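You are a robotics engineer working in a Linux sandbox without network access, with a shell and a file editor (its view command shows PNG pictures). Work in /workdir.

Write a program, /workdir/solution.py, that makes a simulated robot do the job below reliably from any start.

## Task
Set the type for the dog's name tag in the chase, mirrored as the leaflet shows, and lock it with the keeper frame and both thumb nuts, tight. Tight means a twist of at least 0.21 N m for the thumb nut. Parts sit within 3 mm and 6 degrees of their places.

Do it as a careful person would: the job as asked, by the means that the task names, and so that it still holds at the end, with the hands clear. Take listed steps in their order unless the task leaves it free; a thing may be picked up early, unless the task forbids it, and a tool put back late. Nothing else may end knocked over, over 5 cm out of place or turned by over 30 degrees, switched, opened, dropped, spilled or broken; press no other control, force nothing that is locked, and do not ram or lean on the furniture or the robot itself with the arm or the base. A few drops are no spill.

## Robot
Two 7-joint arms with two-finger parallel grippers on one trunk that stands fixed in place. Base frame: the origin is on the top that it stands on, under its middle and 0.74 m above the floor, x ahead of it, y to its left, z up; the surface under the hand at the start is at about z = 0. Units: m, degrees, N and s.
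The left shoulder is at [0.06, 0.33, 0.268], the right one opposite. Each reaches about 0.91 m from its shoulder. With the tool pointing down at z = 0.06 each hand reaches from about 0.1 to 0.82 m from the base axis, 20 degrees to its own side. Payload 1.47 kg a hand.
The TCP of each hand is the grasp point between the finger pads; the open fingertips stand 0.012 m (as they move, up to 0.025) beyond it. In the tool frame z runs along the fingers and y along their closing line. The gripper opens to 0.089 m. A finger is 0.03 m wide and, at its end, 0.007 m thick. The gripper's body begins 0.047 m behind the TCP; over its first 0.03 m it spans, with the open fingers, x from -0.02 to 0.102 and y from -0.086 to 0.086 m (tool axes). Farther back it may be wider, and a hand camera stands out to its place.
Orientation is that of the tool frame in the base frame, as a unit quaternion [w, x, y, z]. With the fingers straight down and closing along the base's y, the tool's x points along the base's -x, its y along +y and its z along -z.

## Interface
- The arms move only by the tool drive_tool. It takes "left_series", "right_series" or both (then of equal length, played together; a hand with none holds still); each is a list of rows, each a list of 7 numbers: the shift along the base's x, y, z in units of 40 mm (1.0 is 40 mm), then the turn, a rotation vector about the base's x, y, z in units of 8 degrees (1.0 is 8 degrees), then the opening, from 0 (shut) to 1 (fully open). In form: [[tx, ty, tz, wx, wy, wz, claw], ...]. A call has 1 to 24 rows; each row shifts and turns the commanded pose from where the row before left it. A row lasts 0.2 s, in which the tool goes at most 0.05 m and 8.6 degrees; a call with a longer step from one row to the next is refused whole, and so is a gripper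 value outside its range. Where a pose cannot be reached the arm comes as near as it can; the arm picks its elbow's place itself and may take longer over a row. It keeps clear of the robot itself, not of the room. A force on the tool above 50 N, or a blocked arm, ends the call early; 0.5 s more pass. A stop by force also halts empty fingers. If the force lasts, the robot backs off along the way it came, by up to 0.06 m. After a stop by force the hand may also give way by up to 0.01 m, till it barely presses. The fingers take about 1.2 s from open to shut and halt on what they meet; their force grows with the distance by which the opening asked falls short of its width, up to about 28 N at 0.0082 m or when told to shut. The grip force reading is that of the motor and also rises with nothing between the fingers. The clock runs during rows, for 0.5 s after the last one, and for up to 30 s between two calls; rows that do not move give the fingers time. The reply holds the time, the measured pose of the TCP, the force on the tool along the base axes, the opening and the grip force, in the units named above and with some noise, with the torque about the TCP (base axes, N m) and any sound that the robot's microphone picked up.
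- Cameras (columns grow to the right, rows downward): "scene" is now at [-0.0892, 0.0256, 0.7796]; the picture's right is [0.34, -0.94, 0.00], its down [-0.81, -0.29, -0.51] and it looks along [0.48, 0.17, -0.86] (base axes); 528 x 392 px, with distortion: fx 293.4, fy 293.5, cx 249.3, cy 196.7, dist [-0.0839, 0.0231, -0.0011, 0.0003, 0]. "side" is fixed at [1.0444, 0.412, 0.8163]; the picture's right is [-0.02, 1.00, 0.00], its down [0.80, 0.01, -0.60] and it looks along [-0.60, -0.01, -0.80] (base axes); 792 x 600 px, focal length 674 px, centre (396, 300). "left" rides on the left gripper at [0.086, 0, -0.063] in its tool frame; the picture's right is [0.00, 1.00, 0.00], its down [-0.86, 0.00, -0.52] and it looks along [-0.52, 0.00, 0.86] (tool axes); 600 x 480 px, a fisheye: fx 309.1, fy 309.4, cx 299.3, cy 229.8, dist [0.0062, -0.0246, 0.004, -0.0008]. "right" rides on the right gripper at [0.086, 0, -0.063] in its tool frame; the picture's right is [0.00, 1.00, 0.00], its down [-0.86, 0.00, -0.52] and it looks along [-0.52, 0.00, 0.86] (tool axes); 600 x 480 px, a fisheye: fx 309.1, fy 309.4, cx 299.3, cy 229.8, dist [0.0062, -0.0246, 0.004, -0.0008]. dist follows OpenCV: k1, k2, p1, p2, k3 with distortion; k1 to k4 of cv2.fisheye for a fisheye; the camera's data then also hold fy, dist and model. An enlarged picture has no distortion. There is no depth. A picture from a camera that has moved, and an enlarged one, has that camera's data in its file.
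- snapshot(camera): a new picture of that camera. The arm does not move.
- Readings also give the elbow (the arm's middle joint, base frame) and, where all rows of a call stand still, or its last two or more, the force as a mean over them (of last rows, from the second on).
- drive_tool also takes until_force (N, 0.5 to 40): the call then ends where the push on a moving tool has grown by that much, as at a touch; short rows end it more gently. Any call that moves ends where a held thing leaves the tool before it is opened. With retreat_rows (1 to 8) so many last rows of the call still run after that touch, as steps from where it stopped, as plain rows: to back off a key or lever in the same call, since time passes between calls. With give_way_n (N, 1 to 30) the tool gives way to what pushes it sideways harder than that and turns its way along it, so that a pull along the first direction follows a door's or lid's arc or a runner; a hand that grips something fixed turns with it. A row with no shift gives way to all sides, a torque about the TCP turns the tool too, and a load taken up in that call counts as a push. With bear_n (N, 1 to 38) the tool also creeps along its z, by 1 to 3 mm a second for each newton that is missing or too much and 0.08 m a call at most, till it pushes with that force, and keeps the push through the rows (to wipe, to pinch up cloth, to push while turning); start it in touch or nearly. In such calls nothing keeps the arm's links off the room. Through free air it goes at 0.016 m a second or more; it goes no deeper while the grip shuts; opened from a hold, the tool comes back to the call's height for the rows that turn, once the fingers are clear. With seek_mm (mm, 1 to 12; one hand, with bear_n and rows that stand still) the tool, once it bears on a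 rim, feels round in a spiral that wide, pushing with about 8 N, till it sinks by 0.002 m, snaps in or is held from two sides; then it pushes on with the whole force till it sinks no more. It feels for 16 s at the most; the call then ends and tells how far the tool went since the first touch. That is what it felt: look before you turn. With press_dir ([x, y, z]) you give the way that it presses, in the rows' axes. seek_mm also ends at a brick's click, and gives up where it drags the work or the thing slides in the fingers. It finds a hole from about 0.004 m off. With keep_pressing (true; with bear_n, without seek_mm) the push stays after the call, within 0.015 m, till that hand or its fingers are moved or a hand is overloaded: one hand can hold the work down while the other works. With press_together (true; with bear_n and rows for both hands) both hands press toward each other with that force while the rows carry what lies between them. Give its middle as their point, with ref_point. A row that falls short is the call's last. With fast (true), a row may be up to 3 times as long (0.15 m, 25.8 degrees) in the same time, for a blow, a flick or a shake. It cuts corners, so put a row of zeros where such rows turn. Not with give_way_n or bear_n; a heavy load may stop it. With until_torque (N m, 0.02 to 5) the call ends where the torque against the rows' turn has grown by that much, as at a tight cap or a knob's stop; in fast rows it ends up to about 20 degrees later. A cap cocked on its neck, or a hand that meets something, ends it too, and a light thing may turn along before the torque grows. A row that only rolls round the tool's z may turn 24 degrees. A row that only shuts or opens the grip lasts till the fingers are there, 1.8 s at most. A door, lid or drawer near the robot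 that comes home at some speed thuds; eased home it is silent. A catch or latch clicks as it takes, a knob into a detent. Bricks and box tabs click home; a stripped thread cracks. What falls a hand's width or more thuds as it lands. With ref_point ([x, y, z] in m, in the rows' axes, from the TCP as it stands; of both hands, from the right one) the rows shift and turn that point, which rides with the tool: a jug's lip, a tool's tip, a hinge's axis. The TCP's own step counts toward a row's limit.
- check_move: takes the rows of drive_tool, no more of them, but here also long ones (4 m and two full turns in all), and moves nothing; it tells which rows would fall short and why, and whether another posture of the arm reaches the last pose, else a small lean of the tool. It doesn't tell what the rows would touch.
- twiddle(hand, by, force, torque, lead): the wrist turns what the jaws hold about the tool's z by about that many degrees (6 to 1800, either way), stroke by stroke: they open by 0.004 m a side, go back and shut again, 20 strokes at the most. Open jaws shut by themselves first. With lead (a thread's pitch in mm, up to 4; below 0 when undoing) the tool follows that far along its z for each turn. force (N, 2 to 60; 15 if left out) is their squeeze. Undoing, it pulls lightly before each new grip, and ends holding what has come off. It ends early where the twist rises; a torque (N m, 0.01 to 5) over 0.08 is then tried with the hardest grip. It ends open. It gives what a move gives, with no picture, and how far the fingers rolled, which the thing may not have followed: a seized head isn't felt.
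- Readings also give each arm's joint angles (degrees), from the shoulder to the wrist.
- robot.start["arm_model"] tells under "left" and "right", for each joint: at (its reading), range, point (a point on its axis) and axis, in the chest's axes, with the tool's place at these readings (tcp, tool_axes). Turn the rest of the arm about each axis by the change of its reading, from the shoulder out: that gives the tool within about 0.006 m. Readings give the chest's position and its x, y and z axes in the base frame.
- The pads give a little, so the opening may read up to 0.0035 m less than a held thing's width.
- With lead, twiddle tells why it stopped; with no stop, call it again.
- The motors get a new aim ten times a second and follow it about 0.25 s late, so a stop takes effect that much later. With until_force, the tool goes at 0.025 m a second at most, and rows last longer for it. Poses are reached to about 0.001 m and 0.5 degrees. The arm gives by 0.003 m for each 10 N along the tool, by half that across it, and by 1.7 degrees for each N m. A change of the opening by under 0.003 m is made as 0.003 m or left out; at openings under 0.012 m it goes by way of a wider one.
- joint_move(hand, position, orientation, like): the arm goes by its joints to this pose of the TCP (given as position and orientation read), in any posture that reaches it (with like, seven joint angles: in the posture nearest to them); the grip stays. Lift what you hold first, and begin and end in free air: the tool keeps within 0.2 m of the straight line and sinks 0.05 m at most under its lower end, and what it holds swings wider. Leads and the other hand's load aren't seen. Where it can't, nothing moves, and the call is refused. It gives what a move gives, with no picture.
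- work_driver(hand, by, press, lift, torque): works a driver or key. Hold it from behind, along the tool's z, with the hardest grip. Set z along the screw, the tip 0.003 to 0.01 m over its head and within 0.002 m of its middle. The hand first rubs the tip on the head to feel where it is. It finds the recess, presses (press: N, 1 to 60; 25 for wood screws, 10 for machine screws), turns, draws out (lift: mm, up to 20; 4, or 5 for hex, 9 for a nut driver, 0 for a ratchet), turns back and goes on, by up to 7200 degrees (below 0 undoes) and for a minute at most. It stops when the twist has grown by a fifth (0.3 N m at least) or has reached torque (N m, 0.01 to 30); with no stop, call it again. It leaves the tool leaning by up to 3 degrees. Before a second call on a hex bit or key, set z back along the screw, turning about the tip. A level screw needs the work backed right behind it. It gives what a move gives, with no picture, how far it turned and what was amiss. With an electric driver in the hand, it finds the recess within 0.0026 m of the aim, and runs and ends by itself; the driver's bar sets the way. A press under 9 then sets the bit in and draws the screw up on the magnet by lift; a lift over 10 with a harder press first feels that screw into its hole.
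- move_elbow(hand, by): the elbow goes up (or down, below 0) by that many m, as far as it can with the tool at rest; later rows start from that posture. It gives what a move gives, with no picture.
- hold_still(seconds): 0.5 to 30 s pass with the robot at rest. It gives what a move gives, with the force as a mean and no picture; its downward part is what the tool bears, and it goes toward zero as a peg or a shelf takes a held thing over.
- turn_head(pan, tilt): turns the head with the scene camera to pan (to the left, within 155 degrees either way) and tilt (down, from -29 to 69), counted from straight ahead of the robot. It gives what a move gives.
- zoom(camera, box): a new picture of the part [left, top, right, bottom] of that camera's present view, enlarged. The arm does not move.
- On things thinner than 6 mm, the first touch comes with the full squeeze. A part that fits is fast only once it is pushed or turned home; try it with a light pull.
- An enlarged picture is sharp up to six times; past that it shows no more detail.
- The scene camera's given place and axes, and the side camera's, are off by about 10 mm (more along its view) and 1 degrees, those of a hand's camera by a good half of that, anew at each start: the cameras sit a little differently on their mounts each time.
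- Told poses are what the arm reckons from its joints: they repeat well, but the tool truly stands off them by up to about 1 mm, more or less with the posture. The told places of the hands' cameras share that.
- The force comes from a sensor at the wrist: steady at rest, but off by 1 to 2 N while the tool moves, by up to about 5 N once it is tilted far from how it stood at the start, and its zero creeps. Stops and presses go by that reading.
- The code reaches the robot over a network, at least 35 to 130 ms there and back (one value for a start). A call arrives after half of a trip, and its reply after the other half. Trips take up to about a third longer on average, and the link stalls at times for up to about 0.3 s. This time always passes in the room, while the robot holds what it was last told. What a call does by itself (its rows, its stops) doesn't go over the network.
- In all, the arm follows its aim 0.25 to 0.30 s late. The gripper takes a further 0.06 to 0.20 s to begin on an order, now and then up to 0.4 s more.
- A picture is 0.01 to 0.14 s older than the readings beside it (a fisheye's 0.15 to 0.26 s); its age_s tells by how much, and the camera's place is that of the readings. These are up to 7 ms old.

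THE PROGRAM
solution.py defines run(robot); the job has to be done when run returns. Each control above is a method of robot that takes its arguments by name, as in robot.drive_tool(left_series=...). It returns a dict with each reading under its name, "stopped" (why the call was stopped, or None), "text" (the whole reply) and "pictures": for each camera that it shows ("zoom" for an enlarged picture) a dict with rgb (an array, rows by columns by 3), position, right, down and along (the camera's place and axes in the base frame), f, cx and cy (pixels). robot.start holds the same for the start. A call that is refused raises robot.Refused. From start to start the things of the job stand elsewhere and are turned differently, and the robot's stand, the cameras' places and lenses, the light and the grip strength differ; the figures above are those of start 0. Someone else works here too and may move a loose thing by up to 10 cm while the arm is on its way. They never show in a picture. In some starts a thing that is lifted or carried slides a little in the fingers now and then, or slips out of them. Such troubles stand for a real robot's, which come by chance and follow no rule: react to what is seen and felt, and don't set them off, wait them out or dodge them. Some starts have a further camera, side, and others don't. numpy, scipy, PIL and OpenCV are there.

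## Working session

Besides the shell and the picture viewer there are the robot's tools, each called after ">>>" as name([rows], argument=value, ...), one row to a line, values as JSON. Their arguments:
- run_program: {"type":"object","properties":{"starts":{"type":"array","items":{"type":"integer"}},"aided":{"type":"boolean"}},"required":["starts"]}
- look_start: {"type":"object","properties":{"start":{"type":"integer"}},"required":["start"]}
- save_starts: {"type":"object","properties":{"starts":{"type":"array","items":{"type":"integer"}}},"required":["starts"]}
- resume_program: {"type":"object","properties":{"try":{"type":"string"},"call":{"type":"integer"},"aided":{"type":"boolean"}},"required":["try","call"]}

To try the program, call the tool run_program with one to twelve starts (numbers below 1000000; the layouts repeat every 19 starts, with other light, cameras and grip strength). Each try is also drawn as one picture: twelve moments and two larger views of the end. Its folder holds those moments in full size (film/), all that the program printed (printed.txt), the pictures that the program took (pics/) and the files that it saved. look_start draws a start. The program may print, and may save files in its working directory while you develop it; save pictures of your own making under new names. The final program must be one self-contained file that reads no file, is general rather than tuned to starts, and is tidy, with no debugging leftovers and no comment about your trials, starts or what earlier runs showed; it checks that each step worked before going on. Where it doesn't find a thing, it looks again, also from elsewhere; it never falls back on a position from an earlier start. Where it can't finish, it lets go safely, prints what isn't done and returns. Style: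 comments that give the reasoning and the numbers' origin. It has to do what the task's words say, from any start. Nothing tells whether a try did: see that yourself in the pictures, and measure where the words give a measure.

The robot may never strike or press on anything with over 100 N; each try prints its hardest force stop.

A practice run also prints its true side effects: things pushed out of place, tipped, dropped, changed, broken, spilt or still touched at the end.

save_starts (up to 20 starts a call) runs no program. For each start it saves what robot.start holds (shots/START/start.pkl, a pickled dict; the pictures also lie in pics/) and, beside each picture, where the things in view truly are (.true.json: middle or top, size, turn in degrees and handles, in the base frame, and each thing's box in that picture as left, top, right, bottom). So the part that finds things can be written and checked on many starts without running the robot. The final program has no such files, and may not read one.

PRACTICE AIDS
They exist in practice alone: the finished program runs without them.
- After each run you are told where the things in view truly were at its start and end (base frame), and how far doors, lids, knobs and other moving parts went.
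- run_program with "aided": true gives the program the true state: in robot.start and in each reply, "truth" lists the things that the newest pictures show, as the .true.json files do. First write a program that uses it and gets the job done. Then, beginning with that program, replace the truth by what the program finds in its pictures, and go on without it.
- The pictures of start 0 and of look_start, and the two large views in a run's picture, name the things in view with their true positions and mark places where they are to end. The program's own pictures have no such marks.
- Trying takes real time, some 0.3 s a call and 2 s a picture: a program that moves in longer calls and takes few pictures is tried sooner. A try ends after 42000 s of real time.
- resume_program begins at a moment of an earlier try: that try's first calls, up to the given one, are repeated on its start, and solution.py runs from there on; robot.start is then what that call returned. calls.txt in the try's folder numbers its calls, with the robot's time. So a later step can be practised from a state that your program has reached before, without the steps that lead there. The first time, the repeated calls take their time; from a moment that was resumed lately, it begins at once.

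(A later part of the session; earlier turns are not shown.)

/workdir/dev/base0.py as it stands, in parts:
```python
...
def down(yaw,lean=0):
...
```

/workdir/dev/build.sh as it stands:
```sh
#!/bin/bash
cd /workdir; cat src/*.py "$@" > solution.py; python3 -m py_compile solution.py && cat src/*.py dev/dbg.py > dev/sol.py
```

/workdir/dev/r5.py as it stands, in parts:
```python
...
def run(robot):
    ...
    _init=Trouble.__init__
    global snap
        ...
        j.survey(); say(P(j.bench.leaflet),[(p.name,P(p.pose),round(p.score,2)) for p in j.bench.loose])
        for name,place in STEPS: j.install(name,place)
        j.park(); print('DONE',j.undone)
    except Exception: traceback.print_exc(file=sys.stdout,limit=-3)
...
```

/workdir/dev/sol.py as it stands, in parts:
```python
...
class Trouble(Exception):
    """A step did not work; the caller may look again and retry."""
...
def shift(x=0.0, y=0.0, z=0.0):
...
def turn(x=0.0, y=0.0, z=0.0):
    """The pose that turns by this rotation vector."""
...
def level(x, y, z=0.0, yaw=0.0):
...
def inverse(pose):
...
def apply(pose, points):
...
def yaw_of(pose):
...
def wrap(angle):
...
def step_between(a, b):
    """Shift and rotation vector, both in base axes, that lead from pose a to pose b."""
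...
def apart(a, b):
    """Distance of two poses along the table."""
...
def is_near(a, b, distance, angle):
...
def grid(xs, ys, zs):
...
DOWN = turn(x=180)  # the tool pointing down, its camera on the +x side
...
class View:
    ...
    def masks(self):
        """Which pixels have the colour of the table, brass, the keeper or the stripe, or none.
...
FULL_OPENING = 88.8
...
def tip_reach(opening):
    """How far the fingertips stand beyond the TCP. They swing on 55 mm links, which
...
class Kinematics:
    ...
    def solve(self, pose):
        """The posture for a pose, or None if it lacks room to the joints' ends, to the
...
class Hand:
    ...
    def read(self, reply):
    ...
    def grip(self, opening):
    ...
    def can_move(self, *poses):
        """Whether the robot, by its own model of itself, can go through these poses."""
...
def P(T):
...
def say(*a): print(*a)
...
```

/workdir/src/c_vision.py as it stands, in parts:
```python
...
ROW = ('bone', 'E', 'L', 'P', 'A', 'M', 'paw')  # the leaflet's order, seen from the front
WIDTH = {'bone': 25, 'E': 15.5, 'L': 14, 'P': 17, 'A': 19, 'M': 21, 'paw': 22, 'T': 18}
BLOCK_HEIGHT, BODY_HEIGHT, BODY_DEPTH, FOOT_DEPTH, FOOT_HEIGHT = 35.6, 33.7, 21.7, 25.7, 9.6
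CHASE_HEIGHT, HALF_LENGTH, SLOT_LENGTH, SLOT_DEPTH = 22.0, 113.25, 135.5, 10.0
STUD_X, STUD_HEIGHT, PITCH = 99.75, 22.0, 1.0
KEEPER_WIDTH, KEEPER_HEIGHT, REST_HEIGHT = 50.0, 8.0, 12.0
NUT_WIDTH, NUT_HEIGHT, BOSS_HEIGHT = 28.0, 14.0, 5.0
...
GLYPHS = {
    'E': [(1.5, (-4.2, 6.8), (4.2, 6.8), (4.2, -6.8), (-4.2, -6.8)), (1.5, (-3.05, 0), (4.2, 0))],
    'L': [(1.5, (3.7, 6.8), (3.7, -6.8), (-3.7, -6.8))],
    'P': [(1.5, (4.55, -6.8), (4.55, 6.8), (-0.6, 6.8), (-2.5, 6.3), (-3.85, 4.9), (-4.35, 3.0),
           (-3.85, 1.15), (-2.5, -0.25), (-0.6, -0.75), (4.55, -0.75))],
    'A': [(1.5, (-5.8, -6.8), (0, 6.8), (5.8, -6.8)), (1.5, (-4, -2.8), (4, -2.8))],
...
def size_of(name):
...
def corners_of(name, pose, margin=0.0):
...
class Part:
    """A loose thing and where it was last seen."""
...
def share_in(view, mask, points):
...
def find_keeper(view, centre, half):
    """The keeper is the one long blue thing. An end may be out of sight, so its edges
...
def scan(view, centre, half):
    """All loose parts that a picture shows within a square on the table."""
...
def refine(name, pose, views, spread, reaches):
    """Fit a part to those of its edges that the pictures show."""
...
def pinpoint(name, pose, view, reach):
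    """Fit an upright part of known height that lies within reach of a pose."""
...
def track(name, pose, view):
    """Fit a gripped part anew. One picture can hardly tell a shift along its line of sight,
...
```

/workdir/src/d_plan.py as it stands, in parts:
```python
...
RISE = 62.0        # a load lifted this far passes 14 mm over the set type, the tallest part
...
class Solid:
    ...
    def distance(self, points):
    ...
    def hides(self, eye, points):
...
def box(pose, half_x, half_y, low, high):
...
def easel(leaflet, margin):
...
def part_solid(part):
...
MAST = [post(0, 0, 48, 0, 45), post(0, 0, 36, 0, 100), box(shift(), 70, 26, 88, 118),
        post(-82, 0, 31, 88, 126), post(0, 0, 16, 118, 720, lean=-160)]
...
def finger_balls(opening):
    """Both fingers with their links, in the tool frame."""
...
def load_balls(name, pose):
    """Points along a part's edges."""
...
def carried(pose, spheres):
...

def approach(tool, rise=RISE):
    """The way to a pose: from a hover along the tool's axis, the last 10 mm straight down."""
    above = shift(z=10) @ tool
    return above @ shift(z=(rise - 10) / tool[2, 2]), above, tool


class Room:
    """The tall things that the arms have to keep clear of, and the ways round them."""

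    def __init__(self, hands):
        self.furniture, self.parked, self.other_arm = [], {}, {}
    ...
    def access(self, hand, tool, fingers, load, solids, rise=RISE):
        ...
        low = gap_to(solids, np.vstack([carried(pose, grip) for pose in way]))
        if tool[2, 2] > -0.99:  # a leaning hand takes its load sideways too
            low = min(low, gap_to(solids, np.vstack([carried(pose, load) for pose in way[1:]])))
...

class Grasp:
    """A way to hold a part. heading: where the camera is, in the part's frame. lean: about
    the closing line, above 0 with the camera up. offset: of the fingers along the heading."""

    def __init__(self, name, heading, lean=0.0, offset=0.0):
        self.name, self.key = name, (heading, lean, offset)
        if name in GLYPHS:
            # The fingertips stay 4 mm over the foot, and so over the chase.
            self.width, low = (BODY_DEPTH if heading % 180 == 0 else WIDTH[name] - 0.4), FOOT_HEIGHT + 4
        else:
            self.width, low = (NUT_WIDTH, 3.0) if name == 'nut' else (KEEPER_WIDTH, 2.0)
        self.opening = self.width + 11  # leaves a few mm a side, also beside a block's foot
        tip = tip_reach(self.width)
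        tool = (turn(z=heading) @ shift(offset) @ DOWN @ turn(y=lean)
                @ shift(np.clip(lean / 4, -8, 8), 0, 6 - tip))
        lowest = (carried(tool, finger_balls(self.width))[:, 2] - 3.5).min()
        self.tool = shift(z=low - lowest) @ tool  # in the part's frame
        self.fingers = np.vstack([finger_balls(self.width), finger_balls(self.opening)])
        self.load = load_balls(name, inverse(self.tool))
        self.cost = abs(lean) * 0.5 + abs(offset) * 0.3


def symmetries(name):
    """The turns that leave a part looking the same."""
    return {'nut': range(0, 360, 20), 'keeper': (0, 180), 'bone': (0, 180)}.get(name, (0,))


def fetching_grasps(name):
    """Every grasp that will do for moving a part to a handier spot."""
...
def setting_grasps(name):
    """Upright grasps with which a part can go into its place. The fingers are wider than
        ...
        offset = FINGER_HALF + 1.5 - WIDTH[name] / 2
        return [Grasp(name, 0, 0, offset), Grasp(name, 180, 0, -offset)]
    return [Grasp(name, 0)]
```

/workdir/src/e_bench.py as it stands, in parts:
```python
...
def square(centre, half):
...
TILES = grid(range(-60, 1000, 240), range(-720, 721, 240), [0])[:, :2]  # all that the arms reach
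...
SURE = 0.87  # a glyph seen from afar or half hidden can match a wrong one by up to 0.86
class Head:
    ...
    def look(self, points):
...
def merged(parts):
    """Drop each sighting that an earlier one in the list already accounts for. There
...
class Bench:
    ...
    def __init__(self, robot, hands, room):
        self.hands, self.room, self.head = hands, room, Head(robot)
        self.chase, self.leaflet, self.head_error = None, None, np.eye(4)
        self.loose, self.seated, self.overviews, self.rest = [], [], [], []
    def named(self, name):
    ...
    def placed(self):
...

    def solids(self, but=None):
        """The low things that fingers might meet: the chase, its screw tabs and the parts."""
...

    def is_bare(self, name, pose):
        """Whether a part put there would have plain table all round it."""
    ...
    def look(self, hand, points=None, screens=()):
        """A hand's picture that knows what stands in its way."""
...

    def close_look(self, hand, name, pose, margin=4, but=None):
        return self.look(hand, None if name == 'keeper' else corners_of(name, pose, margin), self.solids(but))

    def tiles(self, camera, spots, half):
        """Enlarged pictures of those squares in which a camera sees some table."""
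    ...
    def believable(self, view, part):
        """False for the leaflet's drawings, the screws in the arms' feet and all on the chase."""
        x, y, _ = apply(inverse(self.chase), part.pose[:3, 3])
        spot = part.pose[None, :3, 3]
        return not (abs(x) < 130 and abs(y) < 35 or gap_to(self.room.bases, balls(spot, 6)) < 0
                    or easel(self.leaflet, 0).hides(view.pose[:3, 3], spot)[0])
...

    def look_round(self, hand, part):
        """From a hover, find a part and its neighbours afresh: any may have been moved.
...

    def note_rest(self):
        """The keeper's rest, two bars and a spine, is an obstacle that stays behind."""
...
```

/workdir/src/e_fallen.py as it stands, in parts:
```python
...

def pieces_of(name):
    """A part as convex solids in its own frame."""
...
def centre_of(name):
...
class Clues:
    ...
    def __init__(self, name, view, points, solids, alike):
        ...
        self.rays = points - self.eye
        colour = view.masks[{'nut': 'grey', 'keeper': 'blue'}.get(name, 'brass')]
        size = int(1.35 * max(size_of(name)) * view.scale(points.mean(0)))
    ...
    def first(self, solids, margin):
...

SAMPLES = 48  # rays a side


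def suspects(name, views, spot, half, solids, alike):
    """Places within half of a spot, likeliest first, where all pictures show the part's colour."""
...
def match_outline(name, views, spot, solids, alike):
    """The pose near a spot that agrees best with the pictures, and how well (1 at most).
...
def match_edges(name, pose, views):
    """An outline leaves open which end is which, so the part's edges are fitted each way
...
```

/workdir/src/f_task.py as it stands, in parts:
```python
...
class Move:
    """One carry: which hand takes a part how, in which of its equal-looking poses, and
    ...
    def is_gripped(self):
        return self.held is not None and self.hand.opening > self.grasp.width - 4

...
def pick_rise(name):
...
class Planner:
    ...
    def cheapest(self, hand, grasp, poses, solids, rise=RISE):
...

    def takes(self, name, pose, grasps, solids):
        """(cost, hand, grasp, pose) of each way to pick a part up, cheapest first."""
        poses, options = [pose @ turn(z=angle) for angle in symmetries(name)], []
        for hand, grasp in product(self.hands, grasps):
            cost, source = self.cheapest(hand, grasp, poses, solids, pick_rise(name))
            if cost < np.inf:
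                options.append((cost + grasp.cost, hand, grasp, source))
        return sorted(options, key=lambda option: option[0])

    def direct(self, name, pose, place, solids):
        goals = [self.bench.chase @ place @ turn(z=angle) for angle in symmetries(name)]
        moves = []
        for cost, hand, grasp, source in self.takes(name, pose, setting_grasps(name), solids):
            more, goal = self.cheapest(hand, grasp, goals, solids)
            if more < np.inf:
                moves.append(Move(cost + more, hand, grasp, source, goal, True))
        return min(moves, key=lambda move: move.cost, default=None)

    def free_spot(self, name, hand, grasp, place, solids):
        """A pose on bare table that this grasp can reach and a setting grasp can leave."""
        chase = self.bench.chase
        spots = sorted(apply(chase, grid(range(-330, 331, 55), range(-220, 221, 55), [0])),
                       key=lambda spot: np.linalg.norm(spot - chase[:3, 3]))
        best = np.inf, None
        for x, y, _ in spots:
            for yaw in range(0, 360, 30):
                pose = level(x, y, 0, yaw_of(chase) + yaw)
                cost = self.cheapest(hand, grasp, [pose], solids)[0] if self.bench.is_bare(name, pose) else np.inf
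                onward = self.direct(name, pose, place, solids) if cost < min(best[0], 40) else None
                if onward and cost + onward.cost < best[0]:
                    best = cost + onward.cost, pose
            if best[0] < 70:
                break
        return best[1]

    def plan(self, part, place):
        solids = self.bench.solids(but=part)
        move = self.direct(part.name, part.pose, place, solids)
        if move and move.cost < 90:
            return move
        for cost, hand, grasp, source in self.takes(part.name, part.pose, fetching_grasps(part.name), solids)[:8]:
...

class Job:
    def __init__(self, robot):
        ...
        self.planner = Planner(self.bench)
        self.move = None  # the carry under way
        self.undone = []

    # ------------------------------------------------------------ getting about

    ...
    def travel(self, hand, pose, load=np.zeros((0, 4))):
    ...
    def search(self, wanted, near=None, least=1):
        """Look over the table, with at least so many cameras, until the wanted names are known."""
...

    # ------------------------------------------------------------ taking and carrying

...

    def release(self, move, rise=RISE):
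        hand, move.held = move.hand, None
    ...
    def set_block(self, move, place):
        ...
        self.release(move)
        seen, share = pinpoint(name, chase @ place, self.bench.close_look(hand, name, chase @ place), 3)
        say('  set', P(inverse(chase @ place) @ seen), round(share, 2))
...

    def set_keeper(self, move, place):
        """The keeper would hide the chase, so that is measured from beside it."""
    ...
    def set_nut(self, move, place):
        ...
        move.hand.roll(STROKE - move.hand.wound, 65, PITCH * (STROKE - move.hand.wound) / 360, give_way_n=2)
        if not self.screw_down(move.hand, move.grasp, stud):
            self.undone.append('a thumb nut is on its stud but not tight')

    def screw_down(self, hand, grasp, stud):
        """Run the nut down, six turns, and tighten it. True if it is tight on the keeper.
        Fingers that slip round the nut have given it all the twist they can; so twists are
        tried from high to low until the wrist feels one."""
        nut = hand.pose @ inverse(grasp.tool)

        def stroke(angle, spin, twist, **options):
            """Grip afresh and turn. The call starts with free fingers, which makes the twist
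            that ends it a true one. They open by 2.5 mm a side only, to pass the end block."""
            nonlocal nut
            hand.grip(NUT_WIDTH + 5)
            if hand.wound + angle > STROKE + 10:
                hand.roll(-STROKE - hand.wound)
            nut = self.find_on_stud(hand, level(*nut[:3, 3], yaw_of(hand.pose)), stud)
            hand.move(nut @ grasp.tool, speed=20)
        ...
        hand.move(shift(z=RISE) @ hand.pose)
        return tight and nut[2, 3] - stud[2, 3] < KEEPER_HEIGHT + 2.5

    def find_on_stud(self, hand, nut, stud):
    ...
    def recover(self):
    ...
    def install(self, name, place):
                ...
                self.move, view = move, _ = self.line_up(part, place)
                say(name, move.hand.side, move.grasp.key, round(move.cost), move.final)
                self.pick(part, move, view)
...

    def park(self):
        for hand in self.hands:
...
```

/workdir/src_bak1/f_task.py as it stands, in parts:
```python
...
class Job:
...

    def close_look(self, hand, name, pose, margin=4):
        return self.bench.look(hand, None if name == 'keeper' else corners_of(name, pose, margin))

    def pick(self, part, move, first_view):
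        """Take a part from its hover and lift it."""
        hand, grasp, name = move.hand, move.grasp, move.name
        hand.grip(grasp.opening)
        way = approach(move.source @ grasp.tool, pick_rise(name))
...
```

View /workdir/dev/v.png

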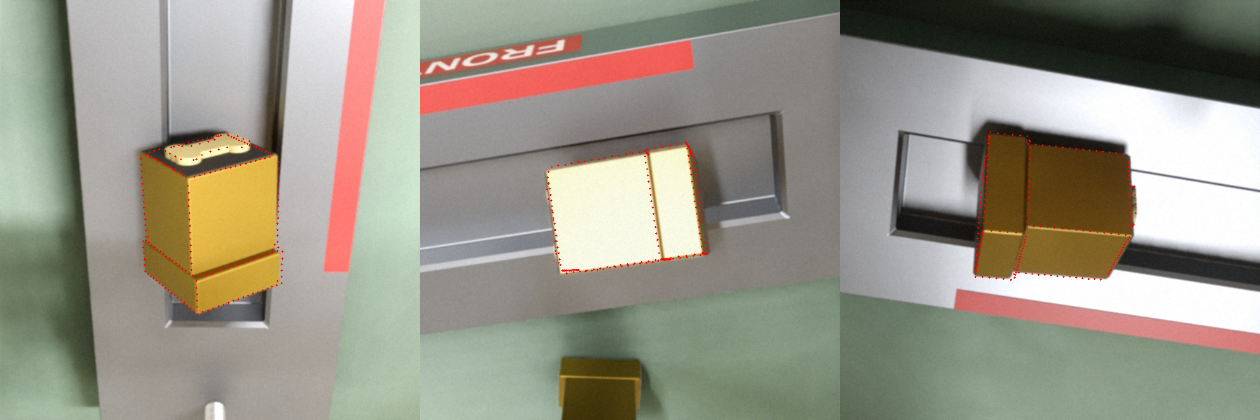

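```bash
cd /workdir && cp -r src src_bak2 && python3 - <<'EOF'
def sub(f, a, b, n=1):
    s=open(f).read(); assert s.count(a)>=1,(f,a); open(f,'w').write(s.replace(a,b) if n==0 else s.replace(a,b,n))
def cut(f, a, b, new):
    s=open(f).read(); i=s.index(a); j=s.index(b,i) if b else len(s); open(f,'w').write(s[:i]+new+s[j:])
D='src/d_plan.py'; B='src/e_bench.py'; T='src/f_task.py'; F='src/e_fallen.py'; V='src/c_vision.py'

cut(D,'def approach(','class Room:','''def approach(tool, rise=RISE):
    """The way to a pose: from a hover along the tool's axis, and the last 10 mm as straight
    down as the fingers' plane allows. A tool that leans far comes down so all the way."""
    up = [0, 0, 1] - tool[2, 1] * tool[:3, 1]
    above = shift(*10 * up / up[2]) @ tool
    way = tool[:3, 2] if tool[2, 2] < -0.7 else up
    return shift(*(rise - 10) * way / way[2]) @ above, above, tool


''')
sub(D,"if tool[2, 2] > -0.99:  # a leaning hand takes its load sideways too","if apart(hover, tool) > 10:  # a leaning hand takes its load sideways too")
cut(D,'class Grasp:','def symmetries','''class Grasp:
    """A way to hold a part: the tool's pose in the part's frame, the width between the
    pads, and the pose in which it can leave the part on the table, at the origin."""

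    def __init__(self, name, tool, width, cost, rest=np.eye(4)):
        self.name, self.tool, self.width, self.cost, self.rest = name, tool, width, cost, rest
        self.opening = width + 11  # leaves a few mm a side, also beside a block's foot
        self.fingers = np.vstack([finger_balls(width), finger_balls(self.opening)])
        self.load = load_balls(name, inverse(tool))


def standing_grasp(name, heading, lean=0.0, offset=0.0):
    """heading: where the camera is, in the part's frame. lean: about the closing line,
    above 0 with the camera up. offset: of the fingers along the heading."""
    if name in GLYPHS:
        # The fingertips stay 4 mm over the foot, and so over the chase.
        width, low = (BODY_DEPTH if heading % 180 == 0 else WIDTH[name] - 0.4), FOOT_HEIGHT + 4
    else:
        width, low = (NUT_WIDTH, 3.0) if name == 'nut' else (KEEPER_WIDTH, 2.0)
    tool = (turn(z=heading) @ shift(offset) @ DOWN @ turn(y=lean)
            @ shift(np.clip(lean / 4, -8, 8), 0, 6 - tip_reach(width)))
    lowest = (carried(tool, finger_balls(width))[:, 2] - 3.5).min()
    return Grasp(name, shift(z=low - lowest) @ tool, width, abs(lean) * 0.5 + abs(offset) * 0.3)


''')
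s=open(D).read(); i=s.index('def fetching_grasps'); open(D,'w').write(s[:i]+s[i:].replace('[Grasp(','[standing_grasp(').replace(', Grasp(',', standing_grasp('))

open(F,'a').write('''

def rank(pose):
    """How many quarter turns a part is from upright."""
    return int(round(np.arccos(np.clip(pose[2, 2], -1, 1)) / (np.pi / 2)))


def face_pairs(name):
    """The opposite faces by which a part can be held: a frame midway between them with y
    across, their distance, their half sizes along x and z, and what the pads must miss."""
    if name == 'keeper':
        return [(shift(x, 0, KEEPER_HEIGHT / 2), KEEPER_WIDTH, (12, 4), []) for x in (0, -40, 40, -75, 75)]
    if name == 'nut':
        return [(level(0, 0, (BOSS_HEIGHT + NUT_HEIGHT) / 2, yaw), NUT_WIDTH, (4, 4.5), []) for yaw in range(0, 180, 30)
                ] + [(centre_of(name) @ turn(x=90), NUT_HEIGHT, (5, 5), [])]
    half = WIDTH[name] / 2
    return [(shift(z=(FOOT_HEIGHT + BODY_HEIGHT) / 2), BODY_DEPTH, (half, 12), pieces_of(name)[:1]),
            (level(0, 0, BODY_HEIGHT / 2, 90), WIDTH[name] - 0.4, (BODY_DEPTH / 2, BODY_HEIGHT / 2), []),
            (centre_of(name) @ turn(x=90), BLOCK_HEIGHT, (half - 2, 6), [])]


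def fallen_grasps(name, pose, solids):
    """Grasps for a part in any pose, each with a face on which it can then lay the part down.
    The hand clears the table from 33 degrees with the camera down to 70 with it up, so one
    carry turns a part by a quarter at most. The pads go where they cover most of its faces."""
    spot, grasps = pose[None, :3, 3], []
    solids = [solid for solid in solids if solid.distance(spot)[0] < size_of(name)[0] / 2 + 80]
    spots = grid(range(-24, 25, 2), [0], np.arange(-6, 20, 1.5))  # of the fingertips
    for (frame, width, (half_x, half_z), avoid), side, quarter, lean in product(
            face_pairs(name), (0, 180), (0, 90, 180, 270), (-30, -22, -10, 0, 15, 30, 45, 60, 68)):
        rest = turn(y=quarter) @ inverse(frame)
        rest = shift(z=-corners_of(name, rest)[:, 2].min()) @ rest
        aim = turn(y=-quarter) @ turn(z=side) @ DOWN @ turn(y=lean)
        slopes = (pose @ frame @ aim)[2]
        if (not -33 <= np.degrees(np.arctan2(slopes[0], -slopes[2])) <= 70 or abs(slopes[1]) > 0.6
                or name == 'keeper' and quarter):
            continue
        face = apply(inverse(aim), grid(np.linspace(-half_x, half_x, 9), [0], np.linspace(-half_z, half_z, 9)))
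        x, _, z = (face[:, None] - spots).T
        cover = ((np.abs(x) < 14) & (z < -1.5) & (z > -30)).mean(1)
        tools = spots - [0, 0, tip_reach(width)]
        fingers = np.vstack([finger_balls(width), finger_balls(width + 11)])
        centres = apply(frame @ aim, (tools[:, None] + fingers[:, :3]).reshape(-1, 3))
        there = apply(pose, centres)
        gaps = [there[:, 2], apply(rest, centres)[:, 2], *(s.distance(centres) for s in avoid),
                *(s.distance(there) for s in solids)]
        gap = (np.min(gaps, 0).reshape(len(spots), -1) - fingers[:, 3]).min(1)
        costs = np.where((gap > 1.3) & (cover > 0.25), 80 * np.maximum(0.7 - cover, 0) - 3 * np.minimum(gap, 4) - cover, np.inf)
        if costs.min() < np.inf:
            cost = costs.min() + 13 + 100 * rank(rest) + 0.1 * abs(lean) + 20 * (abs(slopes[1]) + (1 + slopes[2]) / 2)
            grasps.append(Grasp(name, frame @ aim @ shift(*tools[costs.argmin()]), width,
                                cost + 0.3 * abs(frame[0, 3]), rest))
    return grasps
''')

cut(B,'    def solids(self','    def is_bare','''    def fixtures(self):
        """The chase as the slot's floor, sides and ends, its screw tabs and studs, and the keeper's rest."""
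        chase, end, side = self.chase, (HALF_LENGTH - SLOT_LENGTH / 2) / 2, (35 - SLOT_WIDTH / 2) / 2
        solids = [box(chase, HALF_LENGTH, 35, -CHASE_HEIGHT, -SLOT_DEPTH), box(chase, 130, 12, -CHASE_HEIGHT, -14)]
        for way in (-1, 1):
            solids += [box(chase @ shift(y=way * (35 - side)), HALF_LENGTH, side, -SLOT_DEPTH, 0),
                       box(chase @ shift(way * (HALF_LENGTH - end)), end, 35, -SLOT_DEPTH, 0),
                       box(chase @ shift(way * STUD_X), 2.2, 2.2, 0, STUD_HEIGHT - 2)]
        return solids + self.rest

    def solids(self, but=None):
        """The low things that fingers might meet."""
        return self.fixtures() + [part_solid(part) for part in self.loose + self.placed() if part is not but]

    def is_on_chase(self, part):
        x, y, _ = apply(inverse(self.chase), part.pose[:3, 3])
        return abs(x) < 130 and abs(y) < 35

    def lose(self, name, pose, part=None):
        """Note that a part has to be looked for, beginning at a pose."""
        self.lost = Part(name, pose)
        self.loose = [other for other in self.loose if other is not part]

''')
sub(V,"CHASE_HEIGHT, HALF_LENGTH, SLOT_LENGTH, SLOT_DEPTH = 22.0, 113.25, 135.5, 10.0","CHASE_HEIGHT, HALF_LENGTH, SLOT_LENGTH, SLOT_WIDTH, SLOT_DEPTH = 22.0, 113.25, 135.5, 26.3, 10.0")
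sub(B,"self.chase, self.leaflet, self.head_error = None, None, np.eye(4)","self.chase, self.leaflet, self.lost, self.head_error = None, None, None, np.eye(4)")
sub(B,'''        x, y, _ = apply(inverse(self.chase), part.pose[:3, 3])
        spot = part.pose[None, :3, 3]
        return not (abs(x) < 130 and abs(y) < 35 or gap_to''','''        spot = part.pose[None, :3, 3]
        return not (self.is_on_chase(part) or gap_to''')
cut(B,'    def look_round(','    def note_rest','''    def take_in(self, view, spot, but=None):
        """Note the standing parts that a hand's picture shows round a spot, and give them."""
        found = [p for p in (*scan(view, spot, 140), *find_keeper(view, spot, 260))
                 if self.believable(view, p) and p.name != but]
        found.sort(key=lambda p: -p.score)
        self.loose = merged([p for p in found if p.score > SURE] + self.loose + found)
        return [p for p in found if p in self.loose]

    def look_round(self, hand, part):
        """From a hover, find a part and its neighbours afresh: any may have been moved.
        Gives the close picture of the part."""
        self.loose.remove(part)
        same = [p for p in self.take_in(self.look(hand), part.pose[:2, 3]) if p.name == part.name]
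        if not same:
            self.lose(part.name, part.pose)
            raise Trouble(f'the {part.name} is not where it was seen')
        seen = min(same, key=lambda p: apart(p.pose, part.pose))
        self.loose[self.loose.index(seen)] = part
        turns = [seen.pose @ turn(z=angle) for angle in symmetries(part.name)]
        pose = min(turns, key=lambda p: abs(wrap(yaw_of(p) - yaw_of(part.pose))))
        view = self.close_look(hand, part.name, pose, but=part)
        if part.name == 'keeper':
            part.pose, share = refine('keeper', pose, [view], [3, 3, 3, 0, 0, 2], [3, 1.5, 0.7])
        else:
            part.pose, share = pinpoint(part.name, pose, view, 2.5)
        if share < 0.5:
            self.lose(part.name, part.pose, part)
            raise Trouble(f'the {part.name} is not seen clearly')
        return view

    def known_solids(self, name):
        """All known things, and those of them that have a part's colour."""
        fixed, parts = self.fixtures() + MAST + self.room.bases + [easel(self.leaflet, 0)], self.loose + self.placed()
        alike = [part_solid(p) for p in parts if COLOURS.get(p.name, 'brass') == COLOURS.get(name, 'brass')]
        return fixed + [part_solid(p) for p in parts], alike + (fixed if name == 'nut' else fixed[-1:])

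''')
sub(F,"colour = view.masks[{'nut': 'grey', 'keeper': 'blue'}.get(name, 'brass')]","colour = view.masks[COLOURS.get(name, 'brass')]")
sub(F,"SAMPLES = 48  # rays a side\n\n\n","")
sub(F,"def pieces_of(name):","COLOURS = {'nut': 'grey', 'keeper': 'blue'}  # the blocks are of brass\nSAMPLES = 48  # rays a side\n\n\ndef pieces_of(name):")

# ---- task layer
sub(T,"return self.held is not None and self.hand.opening > self.grasp.width - 4","return self.held is not None and self.hand.opening > 6  # nothing held is under 14 mm wide")
cut(T,'    def takes(','class Job:','''    def takes(self, name, pose, grasps, solids):
        """(cost, hand, grasp, pose) of each way to pick a part up, cheapest first."""
        turns = symmetries(name) if Part(name, pose).is_standing else [0]
        poses, options = [pose @ turn(z=angle) for angle in turns], []
        for hand, grasp in product(self.hands, grasps):
            cost, source = self.cheapest(hand, grasp, poses, solids, pick_rise(name))
            if cost < np.inf:
                options.append((cost + grasp.cost, hand, grasp, source))
        return sorted(options, key=lambda option: option[0])

    def direct(self, name, pose, place, solids):
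        goals = [self.bench.chase @ place @ turn(z=angle) for angle in symmetries(name)]
        moves = []
        for cost, hand, grasp, source in self.takes(name, pose, setting_grasps(name), solids):
            more, goal = self.cheapest(hand, grasp, goals, solids)
            if more < np.inf:
                moves.append(Move(cost + more, hand, grasp, source, goal, True))
        return min(moves, key=lambda move: move.cost, default=None)

    def onward(self, name, pose, place, solids):
        """The cost of the next carry from a spot: to the part's place, or nearer to upright."""
        if rank(pose) == 0:
            move = self.direct(name, pose, place, solids)
            return move.cost if move else np.inf
        grasps = [grasp for grasp in fallen_grasps(name, pose, solids) if rank(grasp.rest) < rank(pose)]
        return min([cost - 100 * rank(grasp.rest) for cost, _, grasp, _ in self.takes(name, pose, grasps, solids)],
                   default=np.inf)

    def free_spot(self, name, hand, grasp, place, solids):
        """A pose on bare table, near the chase, that this grasp can reach and the next can leave."""
        chase, best, tries = self.bench.chase, (np.inf, None), 0
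        spots = sorted(apply(chase, grid(range(-330, 331, 55), range(-220, 221, 55), [0])),
                       key=lambda spot: np.linalg.norm(spot - chase[:3, 3]))
        for x, y, _ in spots:
            for yaw in range(0, 360, 30):
                spot = level(x, y, 0, yaw_of(chase) + yaw)
                pose = spot @ grasp.rest
                cost = self.cheapest(hand, grasp, [pose], solids)[0] if self.bench.is_bare(name, spot) else np.inf
                if cost < min(best[0], 40):
                    tries += 1
                    best = min(best, (cost + self.onward(name, pose, place, solids), pose), key=lambda option: option[0])
            if best[0] < 70 or tries > 60:
                break
        return best[1]

    def plan(self, part, place):
        name, solids = part.name, self.bench.solids(but=part)
        move = self.direct(name, part.pose, place, solids) if part.is_standing else None
        if move and move.cost < 90:
            return move
        grasps = fetching_grasps(name) if part.is_standing else fallen_grasps(name, part.pose, solids)
        for cost, hand, grasp, source in self.takes(name, part.pose, grasps, solids)[:12]:
            if move and cost > move.cost - 50:
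                break
            goal = self.free_spot(name, hand, grasp, place, solids)
            if goal is not None:
                return Move(cost, hand, grasp, source, goal, False)
        if move is None:
            self.bench.lose(name, part.pose, part)  # it may have been misread
            raise Trouble(f'no hand can take the {name} where it is')
        return move

    def viewpoints(self, spot, height):
        """A hand and up to three poses from which its camera sees a spot from different sides."""
        fingers, best = finger_balls(FULL_OPENING), (0, None, [])
        for hand in self.hands:
            options, chosen, worth = [], [], 0
            for lean, heading in product((0, 25, -25), range(0, 360, 30)):
                tool = level(*spot, 0, heading) @ turn(y=lean) @ shift(z=height) @ DOWN
                joints, eye = hand.kinematics.solve(tool), apply(tool, hand.mount[:3, 3])
                if (joints is not None and self.room.gap(hand, joints, fingers) > 12
                        and not any(s.hides(eye, np.array([[*spot, 20]]))[0] for s in MAST + self.room.furniture)):
                    options.append(((eye - [*spot, 0]) / np.linalg.norm(eye - [*spot, 0]), lean, tool))
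            for _ in options[:3]:
                # Sights 35 degrees apart will do; an upright hand is preferred.
                gains = [min([0.6, *(np.linalg.norm(sight - other[0]) for other in chosen)]) - abs(lean) / 250
                         for sight, lean, _ in options]
                chosen.append(options[np.argmax(gains)])
                worth += max(gains)
            best = max(best, (worth, hand, [tool for _, _, tool in chosen]), key=lambda option: option[0])
        return best[1:]


''')
sub(T,'''        self.move = None  # the carry under way
        self.undone = []
''','''        self.move = None  # the carry under way
        self.doubt = False  # whether the set type may have been knocked
        self.undone = []
''')
cut(T,'    # ------------------------------------------------------------ taking and carrying','    def release(','''    def tour(self, spot, height):
        """Yields a hand at each of its viewpoints round a spot."""
        hand, tools = self.planner.viewpoints(spot, height)
        for tool in tools:
            try:
                self.travel(hand, tool)
            except (Trouble, self.robot.Refused):
                continue
            hand.grip(FULL_OPENING)
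            yield hand

    def examine(self, name, spot):
        """Look round a spot for a part in any pose: from high up for things of its colour,
        then closely at each of them. Notes the part if it is one of them."""
        bench, views = self.bench, []
        for hand in self.tour(spot, 200):
            views.append(bench.look(hand))
            bench.take_in(views[-1], spot, but=name)
        bench.overviews += views
        if len(views) < 2:
            return False
        solids, alike = bench.known_solids(name)
        for point in suspects(name, views, spot, 150, solids, alike):
            wide, close = [], []
            for hand in self.tour(point[:2], 200 if name == 'keeper' else 125):
                wide.append(bench.look(hand))
                close.append(bench.close_look(hand, name, shift(*point) @ inverse(centre_of(name)), 20))
            if len(wide) < 2:
                continue
            pose, agreement = match_outline(name, wide, point, solids, alike)
            pose, share = match_edges(name, pose, close)
            say('  suspect', point, (pose @ centre_of(name))[:3, 3], pose[:3, 2], round(agreement, 2), round(share, 2))
            if agreement > 0.5 and share > 0.4:
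                part = Part(name, pose @ shift(z=KEEPER_HEIGHT) @ DOWN if name == 'keeper' and pose[2, 2] < 0 else pose)
                if part.is_standing:
                    part.pose = level(*part.pose[:2, 3], part.pose[2, 3] * (name == 'keeper'), yaw_of(part.pose))
                bench.loose.append(part)
                return True
        return False

    def find(self, name, near):
        """Look for a lost part where it was last, on the chase, with all cameras, and then
        spot by spot. From afar a fallen part may pass for a standing one."""
        bench, known = self.bench, self.bench.named(name)
        if self.examine(name, near[:2, 3]) or apart(near, bench.chase) > 60 and self.examine(name, bench.chase[:2, 3]):
            return
        self.search([name] * (len(known) + 1), near)
        for part in [part for part in bench.named(name) if part not in known][:1]:
            bench.loose.remove(part)
            if not self.examine(name, part.pose[:2, 3]):
                bench.loose.append(part)
            return
        for spot in sorted(TILES, key=lambda spot: np.hypot(*(spot - near[:2, 3]))):
            if any(share_in(view, view.masks['table'], square(spot, 100)) > 0.3 for view in bench.overviews):
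                if self.examine(name, spot):
                    return

    # ------------------------------------------------------------ taking and carrying

    def line_up(self, part, place):
        """Hover over a part in the grasp that suits where it really is."""
        view, looked_with = None, None
        for _ in range(6):
            move = self.planner.plan(part, place)
            hand, way = move.hand, approach(move.source @ move.grasp.tool, pick_rise(part.name))
            if hand is not looked_with or not is_near(hand.pose, way[0], 25, 15):
                hand.grip(move.grasp.opening)
                try:
                    self.travel(hand, way[0])
                except self.robot.Refused:
                    self.planner.barred.append((hand, way[-1]))
                    continue
                if part.is_standing:
                    view, looked_with = self.bench.look_round(hand, part), hand
                    continue
            if hand.can_move(*way):
                return move, view
            self.planner.barred.append((hand, way[-1]))
        raise Trouble(f'no grasp of the {part.name} holds up to a closer look')

    def grip_exactly(self, part, move, first_view):
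        """Centre the fingers on a standing part and shut them. Gives the part's pose."""
        hand, grasp, name = move.hand, move.grasp, move.name
        # Two views from different heights tell how high a small part is by the arm's reckoning.
        spin, view = 2 * (name != 'nut'), self.bench.close_look(hand, name, move.source, but=part)
        views = [view] if name == 'keeper' else [first_view, view]
        pose, _ = refine(name, move.source, views, [2, 2, 2, 0, 0, spin], [1.6, 0.8, 0.5])
        pose, share = refine(name, pose, [view], [1, 1, 0, 0, 0, spin], [0.8, 0.5])
        say('  at grasp', P(move.source), P(pose), round(share, 2))
        if share < 0.6:
            raise Trouble(f'the {name} is not between the fingers')
        hand.move(pose @ grasp.tool, speed=20)
        hand.grip(0)
        view = self.bench.close_look(hand, name, pose, but=part)
        pose, share = refine(name, pose, [view], [1, 1, 0, 0, 0, spin], [1.2, 0.8, 0.5])
        say('  gripped', hand.opening, P(grasp.tool @ inverse(hand.pose) @ pose), round(share, 2))
        if abs(hand.opening - grasp.width + 1.5) > 3.5 or share < 0.5:
            raise Trouble(f'the {name} was not gripped squarely')
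        return pose

    def pick(self, part, move, first_view):
        """Take a part from its hover and lift it."""
        hand, name = move.hand, move.name
        hand.grip(move.grasp.opening)
        way = approach(move.source @ move.grasp.tool, pick_rise(name))
        if not hand.move(*way, until_force=5):
            self.planner.barred.append((hand, way[-1]))
            raise Trouble(f'the fingers met something on their way to the {name}')
        if part.is_standing:
            move.held = inverse(hand.pose) @ self.grip_exactly(part, move, first_view)
        else:
            hand.grip(0)
            move.held = inverse(move.grasp.tool)
            say('  gripped', hand.opening, move.grasp.width)
        self.bench.loose.remove(part)
        hover, above, _ = approach(hand.pose, pick_rise(name))
        if not hand.move(above, hover, speed=80):
            raise Trouble(hand.stopped)
        if not move.is_gripped:
            raise Trouble(f'the {name} did not come up with the fingers')

    def check_hold(self, move):
        """Follow the part if it has slid in the fingers. True if it has not."""
        hand, name, pose = move.hand, move.name, move.pose
        if not move.is_gripped:
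            raise Trouble(f'the {name} slipped out of the fingers')
        seen, share = track(name, pose, self.bench.close_look(hand, name, pose, 8))
        say('  tracked', np.r_[step_between(np.eye(4), inverse(pose) @ seen)], round(share, 2))
        if share < 0.55:
            raise Trouble(f'the {name} has slid far in the fingers')
        if is_near(seen, pose, 0.8, 2):
            return True
        move.held = inverse(hand.pose) @ seen
        return False

    def put_down(self, move, goal):
        """Lay the part down by touch, since it may have slid in the fingers."""
        hand, (hover, above, tool) = move.hand, approach(move.tool(goal))
        self.travel(hand, hover, move.load)
        if hand.move(above, until_force=4):
            hand.move(shift(z=-5) @ tool, speed=10, until_force=3)
        say('  down', bool(hand.stopped), (move.pose - goal)[:3, 3], hand.force)
        if not move.is_gripped:
            raise Trouble(f'the {move.name} slipped out of the fingers')
        part = Part(move.name, goal)
        if part.is_standing and is_near(move.pose, goal, 5, 5):
            self.bench.loose.append(part)
        else:
            self.bench.lose(move.name, move.pose)
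        self.release(move)

''')
cut(T,'''        seen, share = pinpoint(name, chase @ place, self.bench.close_look''','    def set_keeper','''        if not self.sits(hand, name, chase @ place):
            raise Trouble(f'the {name} does not sit in its place')

    def sits(self, hand, name, pose):
        """Whether a block stands at a pose, within the 3 mm and well within the 6 degrees allowed."""
        seen, share = pinpoint(name, pose, self.bench.close_look(hand, name, pose, but=self.bench.at(pose)), 3)
        say('  set', name, P(inverse(pose) @ seen), round(share, 2))
        return share > 0.6 and is_near(seen, pose, 3, 4)

''')
open('/tmp/f_head.py','w').write(open(T).read())
EOF
grep -n "def recover" src/f_task.py
```

```text
528:    def recover(self):
```

```bash
cd /workdir && cat > dev/ed.py <<'EOF'
import os
os.chdir('/workdir')
def sub(f, a, b, n=1):
    s=open(f).read(); assert s.count(a)>=1,(f,a); open(f,'w').write(s.replace(a,b) if n==0 else s.replace(a,b,n))
def cut(f, a, b, new):
    s=open(f).read(); i=s.index(a); j=s.index(b,i) if b else len(s); open(f,'w').write(s[:i]+new+s[j:])
A='src/a_core.py'; R='src/b_arm.py'; D='src/d_plan.py'; B='src/e_bench.py'; T='src/f_task.py'; F='src/e_fallen.py'; V='src/c_vision.py'
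EOF
cd dev && python3 - <<'EOF'
from ed import *
cut(B,'    def close_look(','    def tiles(','''    def close_look(self, hand, name, pose, margin=4):
        """A picture of a part, which all other things may hide."""
        middle = (pose @ centre_of(name))[None, :3, 3]
        others = [solid for solid in self.solids() if solid.distance(middle)[0] > 0]
        return self.look(hand, None if name == 'keeper' else corners_of(name, pose, margin), others)

''')
sub(B,"self.close_look(hand, part.name, pose, but=part)","self.close_look(hand, part.name, pose)")
sub(T,", but=self.bench.at(pose))",")")
sub(T,"move.source, but=part)","move.source)")
sub(T,"name, pose, but=part)","name, pose)")
sub(T,"def grip_exactly(self, part, move, first_view)","def grip_exactly(self, move, first_view)")
sub(T,"self.grip_exactly(part, move, first_view)","self.grip_exactly(move, first_view)")
sub(T,'''        self.bench.loose.remove(part)
        hover, above, _ = approach(hand.pose, pick_rise(name))''','''        hover, above, _ = approach(hand.pose, pick_rise(name))''')
sub(T,'''        hand, name = move.hand, move.name
        hand.grip(move.grasp.opening)
        way =''','''        hand, name = move.hand, move.name
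        self.bench.loose.remove(part)
        hand.grip(move.grasp.opening)
        way =''')
sub(T,'''        if not self.screw_down(move.hand, move.grasp, stud):
            self.undone.append('a thumb nut is on its stud but not tight')
''','''        self.screw_down(move.hand, move.grasp, stud)

    def resume_nut(self, part):
        """Screw down a nut that is found on its stud."""
        grasp, solids = standing_grasp('nut', 0), self.bench.solids()
        poses = [level(*part.pose[:3, 3], yaw) for yaw in symmetries('nut')]
        cost, nut, hand = min([(*self.planner.cheapest(hand, grasp, poses, solids), hand) for hand in self.hands],
                              key=lambda option: option[0])
        if cost == np.inf:
            raise Trouble('no hand can get at the nut on its stud')
        self.move, way = Move(cost, hand, grasp, nut, nut, True), approach(nut @ grasp.tool)
        hand.grip(grasp.opening)
        self.travel(hand, way[0])
        if not hand.move(*way, until_force=5):
            raise Trouble('the fingers met something on their way to the nut')
        self.screw_down(hand, grasp, level(*nut[:2, 3], CHASE_HEIGHT))
''')
sub(T,"Run the nut down, six turns, and tighten it. True if it is tight on the keeper.","Run the nut down, six turns, and tighten it on the keeper.")
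sub(T,"        return tight and nut[2, 3] - stud[2, 3] < KEEPER_HEIGHT + 2.5\n","""        if not tight or nut[2, 3] - stud[2, 3] > KEEPER_HEIGHT + 2.5:
            self.undone.append('a thumb nut is on its stud but not tight')
""")
cut(T,'    def recover(self):','    def park(self):','''    def recover(self):
        """After a trouble: put back what is still held, or else open, draw back and look anew."""
        move = self.move
        if move is None:
            return
        hand, self.doubt = move.hand, True
        say('  recover', move.hand.opening, P(move.hand.pose))
        if move.is_gripped:
            hand.move(shift(z=max(CHASE_HEIGHT + 35 - move.pose[2, 3], 0)) @ hand.pose, speed=40)
            self.put_down(move, move.source)
        else:
            self.bench.lose(move.name, hand.pose @ inverse(move.grasp.tool))
            if hand.pose[2, 3] < 110:
                self.release(move)
        self.move = None

    def inspect(self):
        """Check the set type, which a falling part may have knocked. From the first block
        that is out of place the row has to be set anew. Under the keeper it cannot move."""
        bench, blocks = self.bench, self.bench.placed()
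        if 0 < len(blocks) <= len(ROW):
            unseen = blocks
            for hand in self.tour(np.mean([block.pose[:2, 3] for block in blocks], 0), 135):
                unseen = [block for block in unseen if not self.sits(hand, block.name, block.pose)]
                if not unseen:
                    break
            else:
                first = blocks.index(unseen[0])
                bench.loose += [block for block in blocks[first:] if block not in unseen]
                del bench.seated[first:]
        self.doubt = False

    def carry(self, part, place):
        """Take a part to its place, or to a spot on the way."""
        bench = self.bench
        self.move, view = move, _ = self.line_up(part, place)
        say(part.name, move.hand.side, move.grasp.key, round(move.cost), move.final, P(move.goal), move.goal[:3, 2])
        self.pick(part, move, view)
        if move.final:
            setter = {'keeper': self.set_keeper, 'nut': self.set_nut}.get(part.name, self.set_block)
            setter(move, inverse(bench.chase) @ move.goal)
            bench.seated.append(Part(part.name, place))
        else:
            self.put_down(move, move.goal)
        self.move = None

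    def adopt(self, name, place):
        """Go on with a part that has fallen into its own place. True if there is one."""
        for part in self.bench.named(name):
            there = inverse(self.bench.chase @ place) @ part.pose
            if name == 'nut':  # it rests on the thread's start 7.5 mm above its place
                fits = apart(there, shift()) < 3 and there[2, 3] < 9.5 and there[2, 2] > np.cos(np.radians(8))
            else:
                fits = any(is_near(there, turn(z=angle), 2, 2.5) for angle in symmetries(name))
            if fits:
                self.bench.loose.remove(part)
                if name == 'nut':
                    self.resume_nut(part)
                self.bench.seated.append(Part(name, place))
                self.move = None
                return True
        return False

    def advance(self):
        """Do the next thing that the next step needs. False if its part cannot be found."""
        bench = self.bench
        self.recover()
        name, place = STEPS[len(bench.seated)]
        if bench.lost or not bench.named(name):
            lost, bench.lost = bench.lost or Part(name, bench.chase), None
            self.find(lost.name, lost.pose)
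            return lost.name != name or bool(bench.named(name))
        if self.adopt(name, place):
            return True
        in_way = [part for part in bench.loose if bench.is_on_chase(part) and part.name in dict(STEPS)]
        if in_way:  # from the row's free end
            part = max(in_way, key=lambda part: (inverse(bench.chase) @ part.pose)[0, 3])
            self.carry(part, place if part.name == name else dict(STEPS)[part.name])
        elif self.doubt:
            self.inspect()
        else:
            self.carry(min(bench.named(name), key=lambda part: apart(part.pose, bench.chase @ place)), place)
        return True

    def work(self):
        """The ten steps take 10 to 15 carries; the rest of the tries are for mishaps."""
        missed = 0
        for _ in range(70):
            if len(self.bench.seated) == len(STEPS) or missed == 2:
                return
            try:
                missed += not self.advance()
            except (Trouble, self.robot.Refused) as trouble:
                print(f'{STEPS[len(self.bench.seated)][0]}: {trouble}')

''')
sub(T,"move.grasp.key","np.r_[move.grasp.tool[:3, 3], move.grasp.tool[:3, 2], move.grasp.width]")
sub('dev/r5.py',"        for name,place in STEPS: j.install(name,place)\n        j.park(); print('DONE',j.undone)","        j.work(); j.park(); print('DONE',len(j.bench.seated),j.undone)")
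EOF
cd /workdir; dev/build.sh dev/dbg.py dev/r5.py; python3 -m pyflakes solution.py 2>/dev/null | head; cat dev/setup_.py dev/plan_all.py
```

```text
from util import *
import time
CH={}
for s in (1,5,16): CH[s]=(250,-203,-45)
for s in (6,8,11,12,13,15,18,10,17): CH[s]=(320,-203,-45)
for s in (0,2,3,7,9): CH[s]=(362,250,-135)
CH[4]=(517,-68,0); CH[14]=(617,-68,0)
class FH:
    def __init__(s,st,side): s.side=side; s.kinematics=Kinematics(st,side); s.joints=np.array(st[side+'_joint angles'])
def setup(s):
    st=start(s); H=[FH(st,x) for x in('left','right')]; room=Room(H); b=Bench(None,H,room); tr=truth(s)
    tb=[T for n,T in tr if n=='T']
    c=CH[s%19]
    if tb and c[2]==-45: c=(250 if tb[0][0,3]<130 else 320,-203,-45)
    b.chase=level(c[0],c[1],22,c[2]); b.leaflet=[T for n,T in tr if n=='leaflet'][0]@shift(y=-96); room.furnish(b.chase,b.leaflet,10)
    b.loose=[Part(n,T) for n,T in tr if n in GLYPHS or n in('nut','keeper')]
    b.overviews=[View(st['pictures'][k]) for k in('scene','side')]
    tag=[T for n,T in tr if 'tag' in n or 'rest' in n]
    def bare(name,pose):
        x,y,_=size_of(name); pts=apply(pose, grid(np.linspace(-x / 2 - 25, x / 2 + 25, int(x / 10) + 6), np.linspace(-y / 2 - 25, y / 2 + 25, 9), [3]))
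        c=apply(inverse(b.chase),pts)
        return c[:,1].min()>-335 and gap_to(b.solids()+room.bases+MAST+room.furniture+[box(T,90,32,0,9) for T in tag],balls(pts,0))>0
    b.is_bare=bare
    for h in H: h.start=h.joints; h.joints=room.parked[h]; h.pose=h.kinematics.forward(h.joints)[0]
    return H,room,b
from setup_ import *
for s in map(int,sys.argv[1:]):
    H,room,b=setup(s)
    out=f'== {s} start gaps'
    for h in H:
        T=h.kinematics.forward(h.start)[0]; q=h.start
        if T[2,3]<340 and abs(q[2])<15:
            q1=h.kinematics.solve(shift(z=340-T[2,3])@T); q=q if q1 is None else q1
        def g(q):
            t,p,a=h.kinematics.forward(q); B=np.vstack([arm_balls(p,a),carried(t,np.vstack([HAND_BALLS,finger_balls(88)]))]); return gap_to([easel(b.leaflet,0)],B),gap_to(room.furniture[1:],B)
        out+=' %s'%np.min([g(x) for x in np.linspace(q,room.parked[h],15)],0).round()
        h.joints=room.parked[h]; h.pose=h.kinematics.forward(h.joints)[0]
    pl=Planner(b); t=time.time()
    for name,place in STEPS:
        for k in range(3):
            part=min(b.named(name),key=lambda p:apart(p.pose,b.chase@place))
            try: m=pl.plan(part,place)
            except Trouble as e: out+=f'\n  FAIL {name} {P(part.pose)}'; b.loose.remove(part); break
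            h=m.hand; rs=''
            for o in H:
                if o is not h and o.joints is not room.parked[o]:
                    r=room.route(o,room.parked[o],finger_balls(40)); rs+='p'+('X' if r is None else str(len(r))); o.joints=room.parked[o]
            for T,load in((approach(m.source@m.grasp.tool,pick_rise(name))[0],m.grasp.fingers),(approach(m.goal@m.grasp.tool)[0],np.vstack([m.grasp.fingers,m.grasp.load]))):
                q=h.kinematics.solve(T); r=room.route(h,q,load); rs+='X' if r is None else str(len(r)); h.joints=q
            out+=f' | {name} {h.side[0]} {m.cost:.0f} r{rs}'+('' if m.final else f' {m.grasp.key}->')
            b.loose.remove(part)
            if m.final: b.seated.append(Part(name,place)); break
            b.loose.append(Part(name,m.goal))
    print(out,f'{time.time()-t:.0f}s',flush=True)
```

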